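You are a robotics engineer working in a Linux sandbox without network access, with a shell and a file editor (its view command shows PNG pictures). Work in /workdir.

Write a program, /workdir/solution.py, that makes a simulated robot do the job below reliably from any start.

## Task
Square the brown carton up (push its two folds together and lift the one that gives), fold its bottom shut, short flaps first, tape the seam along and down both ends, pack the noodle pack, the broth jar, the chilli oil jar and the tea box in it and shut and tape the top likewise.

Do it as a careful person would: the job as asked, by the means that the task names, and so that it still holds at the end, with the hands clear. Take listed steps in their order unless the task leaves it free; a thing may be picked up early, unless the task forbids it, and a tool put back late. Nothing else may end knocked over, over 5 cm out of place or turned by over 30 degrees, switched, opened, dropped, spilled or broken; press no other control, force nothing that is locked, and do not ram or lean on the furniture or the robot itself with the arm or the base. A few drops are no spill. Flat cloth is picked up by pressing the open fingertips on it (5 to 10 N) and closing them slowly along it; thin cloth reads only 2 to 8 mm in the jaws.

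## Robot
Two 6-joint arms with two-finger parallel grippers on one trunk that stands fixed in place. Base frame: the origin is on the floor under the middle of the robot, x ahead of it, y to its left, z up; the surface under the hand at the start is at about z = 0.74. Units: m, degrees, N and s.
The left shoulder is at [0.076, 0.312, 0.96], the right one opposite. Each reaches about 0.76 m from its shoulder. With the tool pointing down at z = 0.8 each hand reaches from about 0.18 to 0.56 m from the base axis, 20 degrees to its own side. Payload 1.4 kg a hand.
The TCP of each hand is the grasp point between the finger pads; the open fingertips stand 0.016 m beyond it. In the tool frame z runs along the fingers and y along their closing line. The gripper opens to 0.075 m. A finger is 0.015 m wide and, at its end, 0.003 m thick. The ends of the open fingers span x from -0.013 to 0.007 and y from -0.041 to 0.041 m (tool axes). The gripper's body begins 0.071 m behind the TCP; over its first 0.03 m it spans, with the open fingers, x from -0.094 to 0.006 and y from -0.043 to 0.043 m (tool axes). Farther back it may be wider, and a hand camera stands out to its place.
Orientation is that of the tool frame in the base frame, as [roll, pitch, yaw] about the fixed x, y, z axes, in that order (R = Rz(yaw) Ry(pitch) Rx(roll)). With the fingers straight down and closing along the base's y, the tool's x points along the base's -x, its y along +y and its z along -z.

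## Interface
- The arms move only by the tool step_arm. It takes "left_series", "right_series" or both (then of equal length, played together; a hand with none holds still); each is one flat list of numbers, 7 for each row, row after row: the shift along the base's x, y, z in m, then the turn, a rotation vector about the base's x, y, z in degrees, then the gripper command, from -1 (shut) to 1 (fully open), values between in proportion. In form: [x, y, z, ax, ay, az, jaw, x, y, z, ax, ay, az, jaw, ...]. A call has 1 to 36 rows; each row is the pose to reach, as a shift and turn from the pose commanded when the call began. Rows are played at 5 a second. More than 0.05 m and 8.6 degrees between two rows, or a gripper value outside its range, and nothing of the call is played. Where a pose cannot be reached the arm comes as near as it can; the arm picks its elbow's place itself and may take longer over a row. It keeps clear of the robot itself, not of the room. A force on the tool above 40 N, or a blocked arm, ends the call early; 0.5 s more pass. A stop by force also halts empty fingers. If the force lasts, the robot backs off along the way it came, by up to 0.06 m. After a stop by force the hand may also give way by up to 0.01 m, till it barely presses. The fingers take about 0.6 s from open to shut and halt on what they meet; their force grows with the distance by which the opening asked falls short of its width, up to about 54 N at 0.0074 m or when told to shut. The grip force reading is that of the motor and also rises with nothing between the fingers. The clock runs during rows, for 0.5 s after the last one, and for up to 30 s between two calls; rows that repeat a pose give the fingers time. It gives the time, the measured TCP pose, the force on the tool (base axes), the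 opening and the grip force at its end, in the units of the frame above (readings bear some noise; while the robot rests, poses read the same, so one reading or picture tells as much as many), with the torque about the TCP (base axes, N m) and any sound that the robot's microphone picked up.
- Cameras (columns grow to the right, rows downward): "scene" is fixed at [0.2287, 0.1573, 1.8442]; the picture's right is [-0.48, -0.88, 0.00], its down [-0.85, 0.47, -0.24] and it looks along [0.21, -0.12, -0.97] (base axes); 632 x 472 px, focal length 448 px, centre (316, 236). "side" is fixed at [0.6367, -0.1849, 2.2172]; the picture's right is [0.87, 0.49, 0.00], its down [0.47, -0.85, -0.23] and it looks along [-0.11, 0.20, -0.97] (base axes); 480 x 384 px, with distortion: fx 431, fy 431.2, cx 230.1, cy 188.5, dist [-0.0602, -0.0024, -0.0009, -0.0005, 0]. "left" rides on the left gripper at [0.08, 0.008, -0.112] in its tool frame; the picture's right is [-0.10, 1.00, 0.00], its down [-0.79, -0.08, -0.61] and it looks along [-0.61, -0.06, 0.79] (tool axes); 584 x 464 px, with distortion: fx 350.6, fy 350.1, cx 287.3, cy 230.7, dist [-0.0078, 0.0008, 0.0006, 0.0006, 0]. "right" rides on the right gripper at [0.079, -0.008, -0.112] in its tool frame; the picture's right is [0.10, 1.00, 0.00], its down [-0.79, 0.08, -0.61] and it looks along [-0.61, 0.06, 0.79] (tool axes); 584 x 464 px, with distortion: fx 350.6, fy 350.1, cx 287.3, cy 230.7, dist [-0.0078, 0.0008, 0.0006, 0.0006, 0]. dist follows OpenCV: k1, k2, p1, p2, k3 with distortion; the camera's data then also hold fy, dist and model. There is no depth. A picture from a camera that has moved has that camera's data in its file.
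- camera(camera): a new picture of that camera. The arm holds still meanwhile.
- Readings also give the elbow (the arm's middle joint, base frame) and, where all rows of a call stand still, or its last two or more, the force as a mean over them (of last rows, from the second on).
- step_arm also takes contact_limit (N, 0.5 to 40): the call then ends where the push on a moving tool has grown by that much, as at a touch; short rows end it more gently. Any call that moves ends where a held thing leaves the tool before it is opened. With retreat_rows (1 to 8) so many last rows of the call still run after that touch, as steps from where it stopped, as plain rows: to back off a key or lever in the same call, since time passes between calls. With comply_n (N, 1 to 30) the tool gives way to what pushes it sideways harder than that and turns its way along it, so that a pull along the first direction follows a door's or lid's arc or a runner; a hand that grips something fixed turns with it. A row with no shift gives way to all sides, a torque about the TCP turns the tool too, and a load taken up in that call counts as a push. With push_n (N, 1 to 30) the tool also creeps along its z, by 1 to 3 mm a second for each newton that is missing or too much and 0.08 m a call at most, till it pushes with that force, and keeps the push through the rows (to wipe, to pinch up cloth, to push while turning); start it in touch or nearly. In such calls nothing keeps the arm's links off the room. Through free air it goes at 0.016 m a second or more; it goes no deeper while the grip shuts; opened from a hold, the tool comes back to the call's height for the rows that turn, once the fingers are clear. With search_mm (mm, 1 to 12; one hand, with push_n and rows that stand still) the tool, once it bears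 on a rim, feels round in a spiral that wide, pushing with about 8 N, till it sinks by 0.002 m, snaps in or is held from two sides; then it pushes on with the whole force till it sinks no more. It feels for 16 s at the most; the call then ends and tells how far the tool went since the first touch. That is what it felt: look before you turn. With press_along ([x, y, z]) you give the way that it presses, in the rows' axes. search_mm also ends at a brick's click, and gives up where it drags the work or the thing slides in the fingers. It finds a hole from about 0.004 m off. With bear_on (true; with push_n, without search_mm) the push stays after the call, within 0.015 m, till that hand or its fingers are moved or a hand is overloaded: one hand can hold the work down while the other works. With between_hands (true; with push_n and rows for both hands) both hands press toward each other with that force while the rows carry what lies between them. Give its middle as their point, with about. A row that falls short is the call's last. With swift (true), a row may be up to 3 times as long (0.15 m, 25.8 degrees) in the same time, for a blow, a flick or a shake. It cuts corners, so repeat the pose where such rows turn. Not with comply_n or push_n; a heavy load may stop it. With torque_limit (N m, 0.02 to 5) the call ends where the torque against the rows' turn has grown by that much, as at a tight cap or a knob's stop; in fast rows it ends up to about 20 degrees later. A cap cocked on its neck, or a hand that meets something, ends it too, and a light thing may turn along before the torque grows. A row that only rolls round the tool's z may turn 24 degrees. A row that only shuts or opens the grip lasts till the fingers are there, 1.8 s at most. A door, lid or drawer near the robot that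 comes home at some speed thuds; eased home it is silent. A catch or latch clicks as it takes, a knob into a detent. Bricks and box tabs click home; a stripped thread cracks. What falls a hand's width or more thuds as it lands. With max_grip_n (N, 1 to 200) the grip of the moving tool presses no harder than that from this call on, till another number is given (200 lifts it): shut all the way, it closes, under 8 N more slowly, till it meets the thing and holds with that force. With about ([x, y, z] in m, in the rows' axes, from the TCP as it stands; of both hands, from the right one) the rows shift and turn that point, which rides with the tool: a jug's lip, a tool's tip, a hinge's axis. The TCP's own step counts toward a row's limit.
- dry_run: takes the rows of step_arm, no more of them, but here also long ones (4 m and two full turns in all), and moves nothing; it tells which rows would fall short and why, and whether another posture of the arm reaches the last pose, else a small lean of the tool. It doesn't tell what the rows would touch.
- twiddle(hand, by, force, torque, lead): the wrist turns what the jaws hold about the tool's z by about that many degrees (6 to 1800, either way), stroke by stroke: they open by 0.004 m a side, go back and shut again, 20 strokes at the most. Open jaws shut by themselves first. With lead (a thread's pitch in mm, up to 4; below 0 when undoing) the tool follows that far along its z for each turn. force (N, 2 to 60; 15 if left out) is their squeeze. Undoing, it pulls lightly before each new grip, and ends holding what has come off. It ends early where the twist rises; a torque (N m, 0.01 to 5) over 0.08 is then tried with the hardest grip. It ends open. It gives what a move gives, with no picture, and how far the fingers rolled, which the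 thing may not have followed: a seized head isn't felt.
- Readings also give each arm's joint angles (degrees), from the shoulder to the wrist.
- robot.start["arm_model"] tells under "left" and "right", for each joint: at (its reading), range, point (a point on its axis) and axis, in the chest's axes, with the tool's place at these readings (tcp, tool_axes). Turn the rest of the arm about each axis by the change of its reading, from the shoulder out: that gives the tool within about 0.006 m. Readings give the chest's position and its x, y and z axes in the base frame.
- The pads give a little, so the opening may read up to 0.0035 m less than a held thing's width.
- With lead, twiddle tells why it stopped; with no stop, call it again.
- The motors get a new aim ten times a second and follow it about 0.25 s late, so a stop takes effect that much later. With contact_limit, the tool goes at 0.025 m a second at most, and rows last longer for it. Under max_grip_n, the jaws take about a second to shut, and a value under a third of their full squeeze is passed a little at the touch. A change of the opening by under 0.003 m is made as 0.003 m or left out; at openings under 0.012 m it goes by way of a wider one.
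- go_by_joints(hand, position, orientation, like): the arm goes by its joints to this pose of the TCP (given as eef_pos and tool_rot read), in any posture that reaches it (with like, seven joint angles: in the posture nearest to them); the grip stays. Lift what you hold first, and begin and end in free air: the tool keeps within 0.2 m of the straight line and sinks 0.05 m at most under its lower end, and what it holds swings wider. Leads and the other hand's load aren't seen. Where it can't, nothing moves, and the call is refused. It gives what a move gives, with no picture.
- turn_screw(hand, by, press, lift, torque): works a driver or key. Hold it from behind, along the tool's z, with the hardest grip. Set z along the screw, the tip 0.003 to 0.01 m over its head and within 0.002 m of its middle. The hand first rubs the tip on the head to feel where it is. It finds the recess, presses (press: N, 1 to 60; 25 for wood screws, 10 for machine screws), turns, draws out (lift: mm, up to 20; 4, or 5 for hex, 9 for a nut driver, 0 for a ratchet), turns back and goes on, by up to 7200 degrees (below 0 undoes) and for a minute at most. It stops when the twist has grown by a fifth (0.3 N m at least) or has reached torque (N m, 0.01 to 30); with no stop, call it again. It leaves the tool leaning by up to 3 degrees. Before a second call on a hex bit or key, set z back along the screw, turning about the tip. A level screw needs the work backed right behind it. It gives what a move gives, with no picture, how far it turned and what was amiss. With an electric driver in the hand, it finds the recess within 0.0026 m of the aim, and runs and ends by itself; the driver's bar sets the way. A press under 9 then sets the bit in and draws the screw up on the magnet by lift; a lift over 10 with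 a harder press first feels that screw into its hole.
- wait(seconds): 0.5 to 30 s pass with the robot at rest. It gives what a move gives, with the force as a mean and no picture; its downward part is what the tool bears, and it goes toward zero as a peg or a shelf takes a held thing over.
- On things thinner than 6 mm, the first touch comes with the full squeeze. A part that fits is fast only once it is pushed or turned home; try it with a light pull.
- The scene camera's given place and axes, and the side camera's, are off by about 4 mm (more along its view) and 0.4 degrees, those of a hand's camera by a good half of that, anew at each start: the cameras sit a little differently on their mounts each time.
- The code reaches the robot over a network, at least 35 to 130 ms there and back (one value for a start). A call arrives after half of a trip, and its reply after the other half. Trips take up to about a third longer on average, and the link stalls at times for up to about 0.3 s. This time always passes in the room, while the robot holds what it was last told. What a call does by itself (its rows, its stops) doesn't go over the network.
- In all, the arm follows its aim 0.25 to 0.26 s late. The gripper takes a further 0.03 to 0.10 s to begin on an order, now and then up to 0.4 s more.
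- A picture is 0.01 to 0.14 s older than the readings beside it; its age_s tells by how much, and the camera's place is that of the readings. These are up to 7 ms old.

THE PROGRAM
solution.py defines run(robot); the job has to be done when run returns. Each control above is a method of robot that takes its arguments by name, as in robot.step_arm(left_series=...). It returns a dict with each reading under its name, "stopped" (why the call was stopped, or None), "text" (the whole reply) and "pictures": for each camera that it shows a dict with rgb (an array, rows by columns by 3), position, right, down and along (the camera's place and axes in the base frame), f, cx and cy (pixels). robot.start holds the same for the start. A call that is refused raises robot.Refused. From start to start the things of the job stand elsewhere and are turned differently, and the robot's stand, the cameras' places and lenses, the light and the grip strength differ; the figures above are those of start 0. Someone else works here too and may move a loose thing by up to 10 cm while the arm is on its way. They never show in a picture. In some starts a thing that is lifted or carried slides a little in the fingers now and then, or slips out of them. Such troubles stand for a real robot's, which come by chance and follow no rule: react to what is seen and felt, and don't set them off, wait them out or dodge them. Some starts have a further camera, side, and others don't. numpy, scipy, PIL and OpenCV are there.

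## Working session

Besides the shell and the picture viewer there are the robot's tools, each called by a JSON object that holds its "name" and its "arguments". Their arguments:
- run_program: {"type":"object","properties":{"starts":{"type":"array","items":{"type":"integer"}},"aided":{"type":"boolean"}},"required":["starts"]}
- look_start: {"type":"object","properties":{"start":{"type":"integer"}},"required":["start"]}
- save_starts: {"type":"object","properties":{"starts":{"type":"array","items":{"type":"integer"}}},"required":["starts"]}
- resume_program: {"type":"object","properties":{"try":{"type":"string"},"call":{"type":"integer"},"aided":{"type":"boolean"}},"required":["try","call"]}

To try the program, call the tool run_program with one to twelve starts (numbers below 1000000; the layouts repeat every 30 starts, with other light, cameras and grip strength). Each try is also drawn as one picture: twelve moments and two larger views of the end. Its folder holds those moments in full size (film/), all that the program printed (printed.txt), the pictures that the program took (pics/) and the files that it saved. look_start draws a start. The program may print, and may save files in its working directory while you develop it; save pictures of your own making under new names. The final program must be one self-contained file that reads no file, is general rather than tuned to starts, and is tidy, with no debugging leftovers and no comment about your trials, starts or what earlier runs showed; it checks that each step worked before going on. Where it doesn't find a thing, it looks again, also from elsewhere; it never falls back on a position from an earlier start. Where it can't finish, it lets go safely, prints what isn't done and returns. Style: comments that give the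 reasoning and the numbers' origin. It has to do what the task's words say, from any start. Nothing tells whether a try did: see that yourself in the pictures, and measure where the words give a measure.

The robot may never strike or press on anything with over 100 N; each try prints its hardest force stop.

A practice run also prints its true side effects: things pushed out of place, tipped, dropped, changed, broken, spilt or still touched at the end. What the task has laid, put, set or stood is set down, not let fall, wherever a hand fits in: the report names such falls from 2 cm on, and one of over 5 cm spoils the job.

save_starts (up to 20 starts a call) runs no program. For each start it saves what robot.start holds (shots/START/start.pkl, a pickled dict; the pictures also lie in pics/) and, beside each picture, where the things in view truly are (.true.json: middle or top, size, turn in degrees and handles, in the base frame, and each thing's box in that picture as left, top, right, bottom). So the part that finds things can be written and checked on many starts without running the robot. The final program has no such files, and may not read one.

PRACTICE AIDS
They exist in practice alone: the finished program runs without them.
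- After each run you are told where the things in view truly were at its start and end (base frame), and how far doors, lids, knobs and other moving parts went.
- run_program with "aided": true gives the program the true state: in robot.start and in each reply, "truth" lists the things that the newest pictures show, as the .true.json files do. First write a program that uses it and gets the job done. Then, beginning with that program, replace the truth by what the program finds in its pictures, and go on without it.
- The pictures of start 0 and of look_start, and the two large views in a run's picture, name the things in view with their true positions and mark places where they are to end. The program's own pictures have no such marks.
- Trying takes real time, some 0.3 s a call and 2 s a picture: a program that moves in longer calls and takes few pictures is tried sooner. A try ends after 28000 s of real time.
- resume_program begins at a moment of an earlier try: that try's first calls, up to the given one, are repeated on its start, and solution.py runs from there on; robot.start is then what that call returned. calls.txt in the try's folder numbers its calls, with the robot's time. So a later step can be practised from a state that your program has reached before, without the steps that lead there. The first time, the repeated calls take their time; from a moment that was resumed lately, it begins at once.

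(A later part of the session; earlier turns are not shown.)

View /workdir/dev/img/m.png

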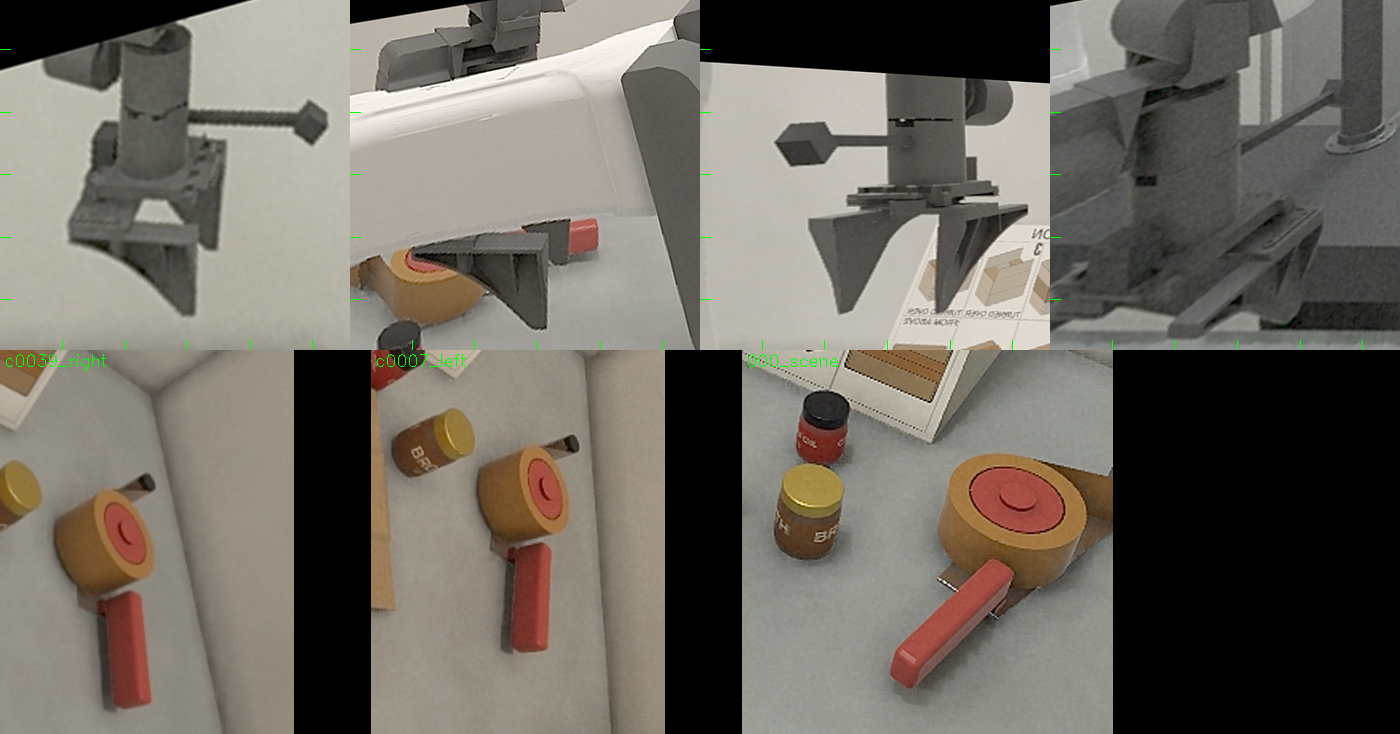

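```bash
cd /workdir && ls src dev dev/v
```

```text
dev:
col.py
fitload.py
g.py
gunview.py
idf.py
idk.py
img
kin.py
lag.py
lay.py
m.py
mont.py
reach_clasp.py
reach_clasp2.py
reach_roll.py
reach_tape.py
reach_tape2.py
reach_tape3.py
reach_tape4.py
stub.py
sum.py
sum.txt
v
ws.py
z.py

dev/v:
cal1.pkl
cal1.py
cal2.py
cal3.py
cal4.py
cal5.py
core.py
grip.py
tips.py

src:
a_geom.py
b_motion.py
c1.py
dev.py
e1.py
e2.py
e3.py
e4.py
e5.py
f1.py
f2.py
f3.py
f4.py
f5.py
kin.py
lib0.py
r1.py
r10.py
r2.py
r3.py
r4.py
r5.py
r6.py
r7.py
r8.py
r9.py
t1.py
t10.py
t11.py
t2.py
t3.py
t4.py
t5.py
t6.py
t7.py
t8.py
t9.py
tl.py
x1.py
x2.py
x3.py
x4.py
```

```bash
cd /workdir && cat src/a_geom.py src/b_motion.py src/dev.py mk
```

```text
import numpy as np
import cv2
from scipy.spatial.transform import Rotation
from scipy.optimize import least_squares

# ---------------------------------------------------------------- geometry

X, Y, Z = np.eye(3)
SIDE = {'left': 1.0, 'right': -1.0}


def vec(*a):
    return np.array(a, float)


def norm(v):
    return float(np.linalg.norm(v))


def unit(v):
    return np.asarray(v, float) / norm(v)


def turn(v):
    """Rotation matrix of a rotation vector in degrees."""
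    return cv2.Rodrigues(np.radians(np.asarray(v, float)))[0]


def turn_of(R):
    """Rotation vector, in degrees, of a rotation matrix."""
    return Rotation.from_matrix(R).as_rotvec(degrees=True)


def Rx(a):
    c, s = np.cos(np.radians(a)), np.sin(np.radians(a))
    return np.array([[1, 0, 0], [0, c, -s], [0, s, c]])


def Ry(a):
    c, s = np.cos(np.radians(a)), np.sin(np.radians(a))
    return np.array([[c, 0, s], [0, 1, 0], [-s, 0, c]])


def Rz(a):
    c, s = np.cos(np.radians(a)), np.sin(np.radians(a))
    return np.array([[c, -s, 0], [s, c, 0], [0, 0, 1]])


def sind(a):
    return np.sin(np.radians(a))


def cosd(a):
    return np.cos(np.radians(a))


def heading(v):
    return float(np.degrees(np.arctan2(v[1], v[0])))


def wrap(a, period=360):
    return (a + period / 2) % period - period / 2


def tool(fingers, camera):
    """Tool axes with the fingers along one vector and the camera's side toward another."""
    z = unit(fingers)
    x = unit(np.asarray(camera, float) - np.dot(camera, z) * z)
    return np.column_stack([x, np.cross(z, x), z])


DOWN = tool(-Z, -X)

# ---------------------------------------------------------------- the arm

# Link lengths and ranges as robot.start['arm_model'] gives them, without its fixed third joint.
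RANGE = vec([-148, 173], [-88, 118], [2, 175], [-88, 88], [2, 178], [-118, 118])
# Paths keep 2 degrees from the joints' ends, and the elbow from stretching out (13.8 degrees).
LIMITS = (np.maximum(RANGE[:, 0] + 2, vec(-180, -180, 24, -180, -180, -180)), RANGE[:, 1] - 2)
UPPER, FORE, FORE_RISE, WRIST = 0.264, 0.245, 0.06, 0.074
HAND = vec(0.044, 0, 0.1663)        # the TCP from the wrist's centre, tool axes
TIP = vec(0, 0, 0.016)              # the fingertips from the TCP
TCP = vec(0, 0, 0)
# The joints act as springs (N m/rad: reported force over the lag behind the command) and
# stick by dry friction (degrees of lag with which a joint comes to rest in free air).
SPRING = vec(80, 80, 80, 10, 10, 10)
STICK = vec(0.3, 1.0, 0.75, 0.65, 0.7, 0.55)


def mount(side):
    return vec(0.06, 0.3 * SIDE[side], 0.96)


def links(side, q):
    """A point on each joint's axis, the axes, and the TCP's place and axes."""
    s = SIDE[side]
    R = Rz(-s * q[0])
    across = R[:, 1]
    shoulder = mount(side) + 0.02 * R[:, 0]
    R = R @ Ry(q[1])
    elbow = shoulder + UPPER * R[:, 2]
    R = R @ Ry(q[2] - 90)
    wrist = elbow + R @ (FORE, 0, FORE_RISE)
    R = R @ Ry(q[3])
    centre, yaw_axis = wrist + WRIST * R[:, 0], s * R[:, 2]
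    R = R @ Rz(s * (q[4] - 90)) @ Rx(-s * q[5]) @ Ry(90)
    points = np.array([mount(side), shoulder, elbow, wrist, centre, centre])
    axes = np.array([-s * Z, across, across, across, yaw_axis, -s * R[:, 2]])
    return points, axes, centre + R @ HAND, R


def fk(side, q):
    return links(side, q)[2:]


def ik(side, p, R):
    """Joint angles for a TCP pose (elbow up), or None beyond the arm's length."""
    s = SIDE[side]
    centre = p - R @ HAND - mount(side)
    swing = heading(centre)
    M = Rz(-swing) @ R @ Ry(-90)
    pitch = np.degrees(np.arctan2(-M[2, 0], M[0, 0]))
    yaw = np.degrees(np.arcsin(np.clip(M[1, 0], -1, 1)))
    roll = np.degrees(np.arctan2(-M[1, 2], M[1, 1]))
    r = np.hypot(centre[0], centre[1]) - 0.02 - WRIST * cosd(pitch)
    z = centre[2] + WRIST * sind(pitch)
    fore = np.hypot(FORE, FORE_RISE)
    c = (r * r + z * z - UPPER ** 2 - fore ** 2) / (2 * UPPER * fore)
    if abs(c) > 1:
        return None
    bend = np.arccos(c)
    q2 = np.degrees(np.arctan2(r, z) - np.arctan2(fore * np.sin(bend), UPPER + fore * c))
    q3 = np.degrees(bend + np.arctan2(FORE_RISE, FORE))
    return vec(-s * swing, q2, q3, wrap(pitch - q2 - q3 + 90), 90 + s * yaw, -s * roll)


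def slack(side, p, R):
    """Degrees that a TCP pose keeps from the joints' ends and from the stretched elbow."""
    q = ik(side, p, R)
    if q is None:
        return -90.0
    return float(min((q - RANGE[:, 0]).min(), (RANGE[:, 1] - q).min(), q[2] - 22))


def jacobian(side, q, point):
    """How a point of the tool moves with each joint (m/rad)."""
    points, axes, p, R = links(side, q)
    return np.cross(axes, p + R @ point - points).T


# ---------------------------------------------------------------- moving


class Stuck(Exception):
    """A step cannot be done."""


class Hand:
    """One arm: where it is meant to be, and what is commanded to get it there.

    The command leads the wanted joint angles by the friction's lag and by the bend that the
    wanted push needs, so a path is given as places and forces of a point of the tool.
    """

    def __init__(self, rig, side):
        self.rig, self.side = rig, side
        self.jaw = min(1.0, self.width / 0.0375 - 1)
        self.point = TIP
        self.load = (0.0, TCP)      # the weight held, and where in the tool's axes it hangs
        self.adopt()

    def adopt(self):
        """Take the measured pose as the commanded one, as the robot does after a stop."""
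        self.cmd = self.tcp
        self.q = ik(self.side, *self.cmd)
        self.lead, self.sag, self.push = np.zeros(6), np.zeros(6), np.zeros(3)

    def droop(self, q):
        """Degrees by which the load bends the joints."""
        return np.degrees(self.load[0] * jacobian(self.side, q, self.load[1])[2] / SPRING)

    @property
    def tcp(self):
        r = self.rig.reading
        R = Rotation.from_euler('xyz', r[self.side + '_tool_rot'], degrees=True).as_matrix()
        return np.array(r[self.side + '_eef_pos'], float), R

    @property
    def at(self):
        """Measured place of the working point."""
        p, R = self.tcp
        return p + R @ self.point

    @property
    def aim(self):
        """Wanted place of the working point."""
        p, R = fk(self.side, self.q)
        return p + R @ self.point

    @property
    def R(self):
        return fk(self.side, self.q)[1]

    @property
    def width(self):
        return self.rig.reading[self.side + '_width']

    @property
    def force(self):
        """What the working point pushes with, from the joints' bend."""
        q = ik(self.side, *self.tcp)
        torque = SPRING * np.radians(ik(self.side, *self.cmd) - q - self.lead - self.droop(q))
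        return np.linalg.lstsq(jacobian(self.side, q, self.point).T, torque, rcond=None)[0]

    def joints(self, p, R):
        """Joint angles that bring the working point to p; at the edge of reach the tool leans."""
        tcp = p - R @ self.point
        q = ik(self.side, tcp, R)
        if q is not None and (LIMITS[0] <= q).all() and (q <= LIMITS[1]).all():
            return q

        def miss(q):
            there, axes = fk(self.side, q)
            return np.r_[5000 * (there + axes @ self.point - p), turn_of(axes @ R.T)]
        first = np.clip(self.q if q is None else q, LIMITS[0] + 0.1, LIMITS[1] - 0.1)
        fit = least_squares(miss, first, bounds=LIMITS, xtol=1e-5)
        if norm(fit.fun) > 40:
            raise Stuck(f'the {self.side} arm does not reach {np.round(p, 3)}')
        return fit.x

    def path(self, *stops):
        """A function of time giving (joints, push, jaw) along the stops, and its duration."""
        legs, p, R, push, jaw = [], self.aim, self.R, self.push, self.jaw
        for s in stops:
            p1 = p if s.p is None else np.asarray(s.p, float)
            R1 = R if s.R is None else s.R
            push1 = push if s.push is None else np.asarray(s.push, float)
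            jaw = jaw if s.jaw is None else s.jaw
            rv = turn_of(R1 @ R.T)
            swing = (self.joints(p, R), self.joints(p1, R1)) if s.by_joints else None
            time = s.time or max(0.2, norm(p1 - p) / s.speed, norm(rv) / s.spin,
                                 norm(push1 - push) / 15)
            legs.append((time, p, p1, R, rv, push, push1, jaw, swing))
            p, R, push = p1, R1, push1

        def sample(t):
            for leg in legs:
                if t <= leg[0] + 1e-6 or leg is legs[-1]:
                    break
                t -= leg[0]
            time, p0, p1, R0, rv, f0, f1, jaw, swing = leg
            k = min(1.0, t / time)
            if swing:
                q = swing[0] + k * (swing[1] - swing[0])
            else:
                q = self.joints(p0 + k * (p1 - p0), turn(k * rv) @ R0)
            return q, f0 + k * (f1 - f0), jaw
        return sample, sum(leg[0] for leg in legs)

    def command(self, q, push, lead, sag):
        bend = np.degrees(jacobian(self.side, q, self.point).T @ push / SPRING)
        q = np.clip(q + bend + lead + sag, RANGE[:, 0] + 0.7, RANGE[:, 1] - 0.7)
        return fk(self.side, q)

    def rows(self, samples):
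        """States (joints, push, jaw, lead, sag, commanded pose) for the samples of a path."""
        out, last, lead = [], self.q, self.lead
        missing = self.sag - self.droop(self.q)         # a new load is taken up over a few rows
        for q, push, jaw in samples:
            lead = np.clip(lead + 4 * (q - last), -np.maximum(STICK, -lead), np.maximum(STICK, lead))
            missing = missing * max(0.0, 1 - 3 / (abs(missing).sum() + 1e-9))
            sag = self.droop(q) + missing
            out.append((q, push, jaw, lead, sag, self.command(q, push, lead, sag)))
            last = q
        return out

    def go(self, *stops, **how):
        return self.rig.go({self: stops}, **how)


class To:
    """A stop on a path; what is left out stays as it was."""

    def __init__(self, p=None, R=None, push=None, jaw=None, speed=0.15, spin=35, time=None,
                 by_joints=False):
        self.p, self.R, self.push, self.jaw = p, R, push, jaw
        self.speed, self.spin, self.time, self.by_joints = speed, spin, time, by_joints


def opening(width):
    """The jaw command for an opening in m."""
    return float(np.clip(width / 0.0375 - 1, -1, 1))


class Rig:
    """The robot with its two hands."""

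    def __init__(self, robot):
        self.robot, self.reading = robot, robot.start
        self.left, self.right = Hand(self, 'left'), Hand(self, 'right')

    def go(self, paths, rest=0.2, **options):
        """Play the hands' paths together; False if the robot stopped them."""
        plans = {h: h.path(*stops) for h, stops in paths.items()}
        duration = max(t for _, t in plans.values())
        count = int(np.ceil(duration * 5 - 1e-6))
        for _ in range(8):
            times = duration * np.arange(1, count + 1) / count
            rows = {h: h.rows([f(t) for t in times]) for h, (f, _) in plans.items()}
            excess = max(self.longest_step(h, r) for h, r in rows.items())
            if excess <= 1:
                break
            count = int(np.ceil(count * min(excess * 1.05, 2)))
        else:
            raise Stuck('a path is too abrupt for the arm')
        still = int(round(rest * 5))
        return self.play({h: r + r[-1:] * still for h, r in rows.items()}, **options)

    @staticmethod
    def longest_step(hand, rows):
        """The longest step between rows, as a share of what the robot takes (0.05 m, 8.6 degrees)."""
        poses = [hand.cmd] + [r[-1] for r in rows]
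        return max(max(norm(b[0] - a[0]) / 0.048, norm(turn_of(b[1] @ a[1].T)) / 8.2)
                   for a, b in zip(poses, poses[1:]))

    def play(self, rows, **options):
        total = len(next(iter(rows.values())))
        first = 0
        while first < total:
            # A call's turns count from its start, so it must not turn by half a circle or more.
            last = min(first + 36, total)
            while any(norm(turn_of(r[i][-1][1] @ h.cmd[1].T)) > 150
                      for h, r in rows.items() for i in range(first, last)):
                last -= 1
            series = {}
            for h, r in rows.items():
                p0, R0 = h.cmd
                series[h.side + '_series'] = [
                    float(x) for _, _, jaw, _, _, (p, R) in r[first:last]
                    for x in (*(p - p0), *turn_of(R @ R0.T), jaw)]
                h.q, h.push, h.jaw, h.lead, h.sag, h.cmd = r[last - 1]
            self.reading = self.robot.step_arm(**series, **options)
            if self.reading['stopped'] or 'out of reach' in self.reading['text']:
                for h in rows:
                    h.adopt()
                return False
            first = last
        return True

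    def settle(self, *hands, within=0.002, tries=3):
        """In free air: nudge each joint that friction left short until the point is in place."""
        for _ in range(tries):
            rows = {}
            for h in hands:
                if norm(h.at - h.aim) > within:
                    miss = h.q - ik(h.side, *h.tcp)
                    same_way = miss * h.lead > 0
                    lead = np.where(same_way, h.lead + miss, np.sign(miss) * STICK * 0.9)
                    lead = np.clip(np.where(abs(miss) > 0.12, lead, h.lead), -3, 3)
                    rows[h] = [(h.q, h.push, h.jaw, lead, h.sag, h.command(h.q, h.push, lead, h.sag))] * 2
            if not rows or not self.play(rows):
                return

    def picture(self, camera):
        return self.robot.camera(camera=camera)['pictures'][camera]


# ---- development only
import pickle, sys, os
np.set_printoptions(precision=4, suppress=True, linewidth=200)
QUIET=['sound', 'heard', 'microphone', 'out of reach']
class Spy:
    """Logs every call; counts calls so that checkpoints can be resumed."""
    def __init__(s, robot, n0=0):
        s._r = robot; s.start = robot.start; s.Refused = robot.Refused; s.n = n0; s.log = []; s.truth = robot.start.get('truth', []); s.clock = 0
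    def __getattr__(s, name):
        f = getattr(s._r, name)
        def call(**k):
            r = f(**k); s.n += 1; s.truth = r.get('truth', []); s.clock = r.get('clock', s.clock)
            if r['stopped']: print(f'  ({s.n}) STOP', r['stopped'][:150])
            for line in r['text'].split('\n'):
                if any(w in line for w in QUIET): print(f'  ({s.n})', line.replace('approached as far as the arm can','')[:170])
            e = {a: b for a, b in r.items() if a not in ('pictures',)}
            if name == 'camera':
                p = r['pictures'][k['camera']]
                cv2.imwrite(f"c{s.n:04d}_{k['camera']}.jpg", p['rgb'][:, :, ::-1], [1, 97])
                e['cam'] = {a: b for a, b in p.items() if a != 'rgb'}
            s.log.append((s.n, name, k, e))
            return r
        return call
    def dump(s):
        pickle.dump(s.log, open('log.pkl', 'wb'))
def hand_state(rig):
    return {h.side: {k: v for k, v in h.__dict__.items() if k != 'rig'} for h in (rig.left, rig.right)}
def checkpoint(rig, name, extra=None):
    pickle.dump((rig.robot.n, hand_state(rig), extra, {k: v for k, v in rig.reading.items() if k not in ('pictures', 'truth', 'text')}), open(f'ck_{name}.pkl', 'wb'))
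    print(f'== checkpoint {name} call {rig.robot.n} t={rig.robot.clock:.0f}')
def begin(robot):
    ck = pickle.loads(bytes.fromhex(RESUME)) if 'RESUME' in globals() else None
    spy = Spy(robot, ck[0] if ck else 0)
    if ck and len(ck) > 3: spy.start = {**ck[3], **spy.start}
    rig = Rig(spy)
    if ck:
        for h in (rig.left, rig.right): h.__dict__.update(ck[1][h.side])
    return rig, (ck[2] if ck else None)
def truth(rig, cam='scene'):
    if cam: rig.picture(cam)
    return {t['name'].replace('brown carton ', ''): t for t in rig.robot.truth}
def angles(t):
    return ' '.join(f"{''.join(w[0] for w in k.split())}={v['now']:.0f}" for k, v in sorted(t.items()) if 'now' in v) + ' | ' + \
        ' '.join(f"{k[:6]}:{v.get('centre', v.get('top'))},{v.get('yaw')},{v.get('tilt')}" for k, v in t.items() if k in ('inside', 'brown carton'))
def show(rig, tag, *hands):
    o = f'({rig.robot.n}) {tag}'
    for h in hands or (rig.left, rig.right):
        o += f" |{h.side[0]} {np.round(h.at, 3)} e{np.round((h.at - h.aim) * 1000).astype(int)} F{np.round(h.force, 1)}"
        if h.width > 0.001 and h.jaw < opening(h.width) - 0.03: o += f' w{h.width}'
    print(o)
def run(robot):
    rig, extra = begin(robot)
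    try: main(rig, extra)
    except Exception as e:
        import traceback; print(''.join(traceback.format_exception(e)[-4:])[-700:])
    finally: rig.robot.dump(); slacks()
def wall(rig):
    t=truth(rig,None)
    for k,v in t.items():
        if 'wall' in k: return round(180-v['now'],1) if 'back' in k else v['now']
def frame(rig):
    i=truth(rig,None)['inside']; u=Rz(i['yaw'])@X; v=np.cross(Z,u); return np.array(i['top'])*[1,1,0]+0.039*v,u,v
def lookat(side,eye,target,near=None):
    """tool pose (TCP) whose camera is at eye and sees target in the upper middle; best slack"""
    cam=vec(.08,.008*SIDE[side],-.112); ax=unit(vec(-.61*.6,0,.79)); best=None
    a=unit(target-eye); F0=tool(ax,X)
    for r in range(0,360,10):
        F=tool(a,turn(r*a)@np.cross(a,vec(.01,1,.02))); Rt=F@F0.T; p=eye-Rt@cam; s=slack(side,p,Rt)
        if best is None or s>best[0]: best=(s,p,Rt)
    return best
KNOWN={}
def T_(rig,cam=None):
    KNOWN.update(truth(rig,cam)); return KNOWN
def st(rig,tag='',cam=None):
    t=truth(rig,cam); KNOWN.update(t)
    o=' '.join(f"{''.join(w[0] for w in k.split())}={v['now']:.0f}" for k,v in sorted(t.items()) if 'now' in v and (abs(v['now'])>2.5) and k not in('back wall',))
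    w=[v for k,v in t.items() if k in('left wall','right wall')]
    ax=np.array(w[0]['axis']) if w else None
    P={k[0]:np.array(v['pivot']) for k,v in t.items() if k.endswith('bottom flap') or k.endswith('top flap') and False}
    print(f"   {tag} {o} | up {ax} "+' '.join(f'{k}{np.round(p,3)}' for k,p in sorted(P.items())))
def boxpose(rig,end='bottom'):
    """centre of the hinge rectangle at the given end (z = long flaps' hinge), and direction right wall -> left wall"""
    t=truth(rig,None); P={k.split()[0]:np.array(v['pivot']) for k,v in t.items() if k.endswith(end+' flap')}
    A={k.split()[0]:np.array(v['axis']) for k,v in t.items() if k.endswith(end+' flap')}
    if 'left' in P and 'right' in P: C=(P['left']+P['right'])/2+.004*Z; a=unit((P['left']-P['right'])*[1,1,0])
    else:
        C=(P['front']+P['back'])/2; a=unit(A['front']*[1,1,0]); a=a*np.sign(a[1])
    return C,a

SLACK=[]
_j=Hand.joints
def _joints(self,p,R):
    SLACK.append((round(slack(self.side,p-R@self.point,R)),self.side[0],self.rig.robot.n)); return _j(self,p,R)
Hand.joints=_joints
def slacks(lim=12):
    o={}
    for s,h,n in SLACK:
        if s<lim: o[(n,h)]=min(s,o.get((n,h),99))
    print('slack',' '.join(f'{n}{h}:{s}' for (n,h),s in o.items()))
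#!/usr/bin/env python3
# mk experiment.py [run_prefix checkpoint]  -> solution.py (library + dev helpers + experiment)
import sys,glob,pickle
parts=sorted(glob.glob('/workdir/src/[a-z]_*.py'))+['/workdir/src/dev.py']+['/workdir/src/'+f for f in sys.argv[1].split(',')]
s=''.join(open(f).read() for f in parts)
if len(sys.argv)>2:
    d=glob.glob(f'/workdir/runs/{sys.argv[2]}*')[0]; b=open(f'{d}/ck_{sys.argv[3]}.pkl','rb').read()
    s+=f'\nRESUME="{b.hex()}"\n# FROM {d} {pickle.loads(b)[0]}\n'; print('resume',d.split('/')[-1],pickle.loads(b)[0])
compile(s,'solution.py','exec'); open('/workdir/solution.py','w').write(s)
```

```bash
cd /workdir && cat dev/v/core.py dev/v/cal1.py && echo ------ && cat dev/v/cal4.py | head -80
```

```text
exec(open('/workdir/src/a_geom.py').read())
import pickle,glob,json
np.set_printoptions(precision=4, suppress=True, linewidth=200)
CORNERS=np.array([[i,j,k] for i in(-1,1) for j in(-1,1) for k in(-1,1)])*.5
def slab(c,a,b,t): return c+CORNERS@np.array([a,b,t])
def carton(theta=2,flaps=np.zeros(8),P=(.214,.134,.07,.07,.0455,.0415,.004,.22,.14)):
    e=vec(cosd(theta),0,sind(theta)); m=vec(-sind(theta),0,cosd(theta)); t=P[6]
    walls=[(0*X,X,Z,1),(.11*X+.07*e,e,m,0),(.11*X+.14*e-.11*X+.004*Z,X,-Z,1),(-.11*X+.07*e+.004*m,e,-m,0)]
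    out=[]
    for i,(c,a,inw,long) in enumerate(walls):
        h=P[4] if long else P[5]
        out.append(slab(c,a*(P[7] if long else P[8]),Y*2*h,inw*t))
        for k,s in enumerate((-1,1)):
            f=flaps[i+4*k]; d=s*Y*cosd(f)+inw*sind(f); Lf=P[2] if long else P[3]
            out.append(slab(c+s*h*Y+d*Lf/2,a*(P[0] if long else P[1]),d*Lf,np.cross(a,d)*t))
    return np.array(out)
class View:
    def __init__(s,rgb,cam,name,rd,white=None):
        s.name=name; s.rd=rd; s.rgb=rgb; s.eye=np.array(cam['position'],float); A=np.column_stack([cam['right'],cam['down'],cam['along']])
        U,_,V=np.linalg.svd(A); s.axes=U@V
        s.f=vec(cam['f'],cam.get('fy',cam['f'])); s.c=vec(cam['cx'],cam['cy']); s.k=cam.get('dist',[0]*5)
        g=np.log(cv2.GaussianBlur(rgb.astype(np.float32),(0,0),.7)+2); s.raw=np.dstack([g[...,0]-g[...,1],g[...,1]-g[...,2],g.mean(2)])
        s.H,s.W=rgb.shape[:2]
        if white is None:
            P=np.array([[x,y,.74] for x in np.linspace(.26,.7,45) for y in np.linspace(-.5,.5,100)]); uv=s.px(P); ok=(uv>2).all(1)&(uv<(s.W-3,s.H-3)).all(1)
            c=s.raw[uv[ok,1].astype(int),uv[ok,0].astype(int)]; c=c[(c[:,2]>np.percentile(c[:,2],90)-.5)&(c[:,0]<.17)]; white=np.median(c,0)
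        s.white=white; s.col=(s.raw-white).astype(np.float32); s.hidden=np.zeros((s.H,s.W),np.uint8)
        if name in SIDE:
            p=np.array(rd[name+'_eef_pos']); R=Rotation.from_euler('xyz',rd[name+'_tool_rot'],degrees=True).as_matrix()
            s.tcp=(p,R); s.mount=(R.T@(s.eye-p),R.T@s.axes); w=rd[name+'_width']/2; s.q=ik(name,p,R)
            for sg in(-1,1):
                F=[[x,sg*(w+y),.02] for x in(-.016,.01) for y in(-.003,.007)]+[[x,sg*(w+y),-.05] for x in(-.02,.022) for y in(-.004,.036)]
                cv2.fillConvexPoly(s.hidden,cv2.convexHull(s.px(p+np.array(F)@R.T).astype(np.int32)),1)
            s.hidden[335:]=1
    def px(s,P,pose=None):
        eye,A=pose or (s.eye,s.axes); d=(P-eye)@A; z=np.maximum(d[...,2],.02); x,y=d[...,0]/z,d[...,1]/z
        k1,k2,p1,p2,k3=s.k; r=np.minimum(x*x+y*y,2); g=1+r*(k1+r*(k2+r*k3))
        return np.stack([x*g+2*p1*x*y+p2*(r+2*x*x),y*g+p1*(r+2*y*y)+2*p2*x*y],-1)*s.f+s.c
def outline(view,parts,pose=None,step=6):
    uv=view.px(parts,pose); m=np.zeros((view.H*2,view.W*2),np.uint8); out=[]; n=parts.shape[1]
    for k,p in enumerate(uv):
        h=cv2.convexHull(p.astype(np.float32),returnPoints=False)[:,0]; cv2.fillConvexPoly(m,np.round((p[h]*2+.5)*16).astype(np.int32),1,shift=4)
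        for i,j in zip(h,np.roll(h,-1)):
            d=p[j]-p[i]; L=norm(d); c=int(min(L/step,150))
            for t in (np.arange(c)+.5)/max(c,1): out.append((k*n+i,k*n+j,t,d[1]/L,-d[0]/L))
    o=np.array(out); I,J,T,N=o[:,0].astype(int),o[:,1].astype(int),o[:,2:3],o[:,3:]
    V=parts.reshape(-1,3); p=view.px(V[I]*(1-T)+V[J]*T,pose); ok=(p>5).all(1)&(p<(view.W-6,view.H-6)).all(1)
    for d in (1.2,4):
        q=np.clip(np.round((p+d*N)*2+.5).astype(int),0,(view.W*2-1,view.H*2-1)); ok&=m[q[:,1],q[:,0]]==0
    return I[ok],J[ok],T[ok],N[ok],p[ok]
def edges(view,own,p,N,reach):
    t=np.arange(-reach-4,reach+4.1,.5); g=(p[:,None]+t[None,:,None]*N[:,None]).astype(np.float32)
    prof=cv2.remap(own,g[...,0],g[...,1],cv2.INTER_LINEAR,borderMode=cv2.BORDER_REPLICATE); hid=cv2.remap(view.hidden,g[...,0],g[...,1],cv2.INTER_NEAREST,borderValue=1).astype(np.float32)
    S=np.cumsum(prof,1); Hs=np.cumsum(hid,1); k=np.arange(8,len(t)-8)
    ins=(S[:,k-2]-S[:,k-8])/6; outs=(S[:,k+8]-S[:,k+2])/6; step=(ins-outs)*(Hs[:,k+8]==Hs[:,k-8])
    near=(S[:,k]-S[:,k-4]-S[:,k+4]+S[:,k])/4
    sc=np.where((step>.5)&(outs<.35),near-.3*abs(t[k])/reach,-9); b=sc.argmax(1); r=np.arange(len(p)); ok=sc[r,b]>-1
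    kb=k[b]; mid=(S[r,kb+4]-S[r,kb-4])/8; frac=(mid-outs[r,b])/np.maximum(ins[r,b]-outs[r,b],.1)
    d=t[kb]+.25+(np.clip(frac,0,1)-.5)*4
    return ok,p+d[:,None]*N
def cardness(v):
    c=v.col; return np.clip((c[...,0]*.24+c[...,1]*.32)/.16,0,1).astype(np.float32)
def load(run):
    L=pickle.load(open(run+'/log.pkl','rb')); out=[]; files=[f for f in sorted(glob.glob(run+'/pics/*.png'))]; W={}; rd=None
    cams=[x for x in L if x[1]=='camera']; files=files[-len(cams):]; fi=iter(files); last=None
    for n,name,k,e in L:
        if name!='camera': last=e
        else:
            f=next(fi); assert k['camera'] in f
            v=View(cv2.imread(f)[:,:,::-1],e['cam'],k['camera'],last,W.get(k['camera'])); W[k['camera']]=v.white; v.n=n; v.truth=e.get('truth'); out.append(v)
    return out
def draw(v,parts,pose,pts=None,k=1):
    im=cv2.resize((255*(v.rgb[:,:,::-1]/255.)**.7).astype(np.uint8),None,fx=k,fy=k,interpolation=cv2.INTER_CUBIC); h=cv2.resize(v.hidden,None,fx=k,fy=k,interpolation=0)>0; im[h]=im[h]*.6+(60,0,0)
    for p in outline(v,parts,pose)[4]: cv2.circle(im,tuple(np.round((p+.5)*k-.5).astype(int)),1,(0,255,0),-1)
    if pts is not None:
        for p in pts: cv2.circle(im,tuple(np.round((p+.5)*k-.5).astype(int)),1,(0,0,255),-1)
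    return im
exec(open('/workdir/dev/v/core.py').read())
import time
def truepose(V):
    # average the truth of all panels
    T={}
    for v in V: T.update({t['name']:t for t in v.truth})
    t=T['brown carton']; return np.array(t['centre'])*[1,1,0]+.742*Z,t['yaw']
def free(v,parts):
    pose=lambda x:(v.eye+x[:3]*.001,turn(x[3:])@v.axes); own=cardness(v); Vv=parts.reshape(-1,3)
    m=np.zeros((v.H,v.W),np.float32)
    for p in v.px(parts): cv2.fillConvexPoly(m,cv2.convexHull(p.astype(np.int32)),1)
    sc=cv2.resize((own*2-1)*(1-v.hidden),None,fx=.25,fy=.25,interpolation=cv2.INTER_AREA); m=cv2.resize(m,None,fx=.25,fy=.25,interpolation=cv2.INTER_AREA)
    r=cv2.matchTemplate(np.pad(sc,14).astype(np.float32),m,cv2.TM_CCORR); j,i=np.unravel_index(r.argmax(),r.shape); du=(vec(i,j)-14)*4/v.f
    x=np.r_[0,0,0,v.axes@np.degrees(vec(du[1],-du[0],0))]
    for reach in (25,14,8,4,3):
        I,J,T,N,p=outline(v,parts,pose(x)); ok,e=edges(v,own,p,N,reach); I,J,T,N,e=I[ok],J[ok],T[ok],N[ok],e[ok]; P=Vv[I]*(1-T)+Vv[J]*T
        f=lambda x:np.r_[((v.px(P,pose(x))-e)*N).sum(1),x[:3]/60,x[3:]/20]
        s=least_squares(f,x,loss='cauchy',f_scale=max(.5,reach/6)); x=s.x
    return x,pose(x),(I,J,T,N,e),s.fun[:-6],len(ok)
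if __name__=='__main__':
  out={}
  for s in (0,7,13):
    V=load(f'/workdir/runs/050_start{s}'); c,yaw=truepose(V); parts=c+carton()@Rz(yaw).T; ims=[]; rec=[]
    for v in V[1:]:
        t0=time.time(); x,pose,m,res,n=free(v,parts); tip=0*Z; rot=0*Z
        if v.name in SIDE:
            Rt=pose[1]@v.mount[1].T; tip=pose[0]-Rt@v.mount[0]-v.tcp[0]; rot=v.tcp[1].T@turn_of(Rt@v.tcp[1].T)
        print(s,v.n,v.name[0],f'{len(res)}/{n} med {np.median(abs(res)):.2f}',np.round(x,1),'tcp',np.round(tip*1e3),'rot(tool)',np.round(rot,1),np.round(v.q) if v.name in SIDE else '') if s==0 else 0
        ims.append(cv2.resize(draw(v,parts,pose,m[4]),(400,318),interpolation=cv2.INTER_AREA)); v.m=m; v.pose=pose; v.res=res; v.raw=v.col=v.rgb=v.hidden=None; rec.append(v.__dict__)
    out[s]=(c,yaw,rec)
    if s==0: cv2.imwrite('/workdir/dev/img/m.png',np.vstack([np.hstack(ims[i:i+4]) for i in (0,4,14)]))
  pickle.dump(out,open('/workdir/dev/v/cal1.pkl','wb'))
------
exec(open('/workdir/dev/v/cal3.py').read().split("if __name__")[0])
S[0][2].pop()
B=['off','camp','camr','basep']
for e in ([],['sag'],['lash'],['gain'],['sin','cos'],['baser'],['len'],['tw'],['baser','lash'],['baser','sag'],['baser','gain'],['sag','lash'],['lash','gain'],['sag','lash','baser'],['lash','gain','baser'],['sag','lash','sin','cos']):
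    print(e,np.round([solve(s,B+e) for s in S],2))
for s in S: solve(s,B+['lash','baser','sag'],1)
import pickle
for s in (0,7,13):
    L=pickle.load(open(f'/workdir/runs/050_start{s}/log.pkl','rb')); C=np.array([np.r_[e['chest position'],np.array(e['chest axes'])[2]] for n,nm,k,e in L if nm=='step_arm']); print(C.min(0),C.max(0))
```

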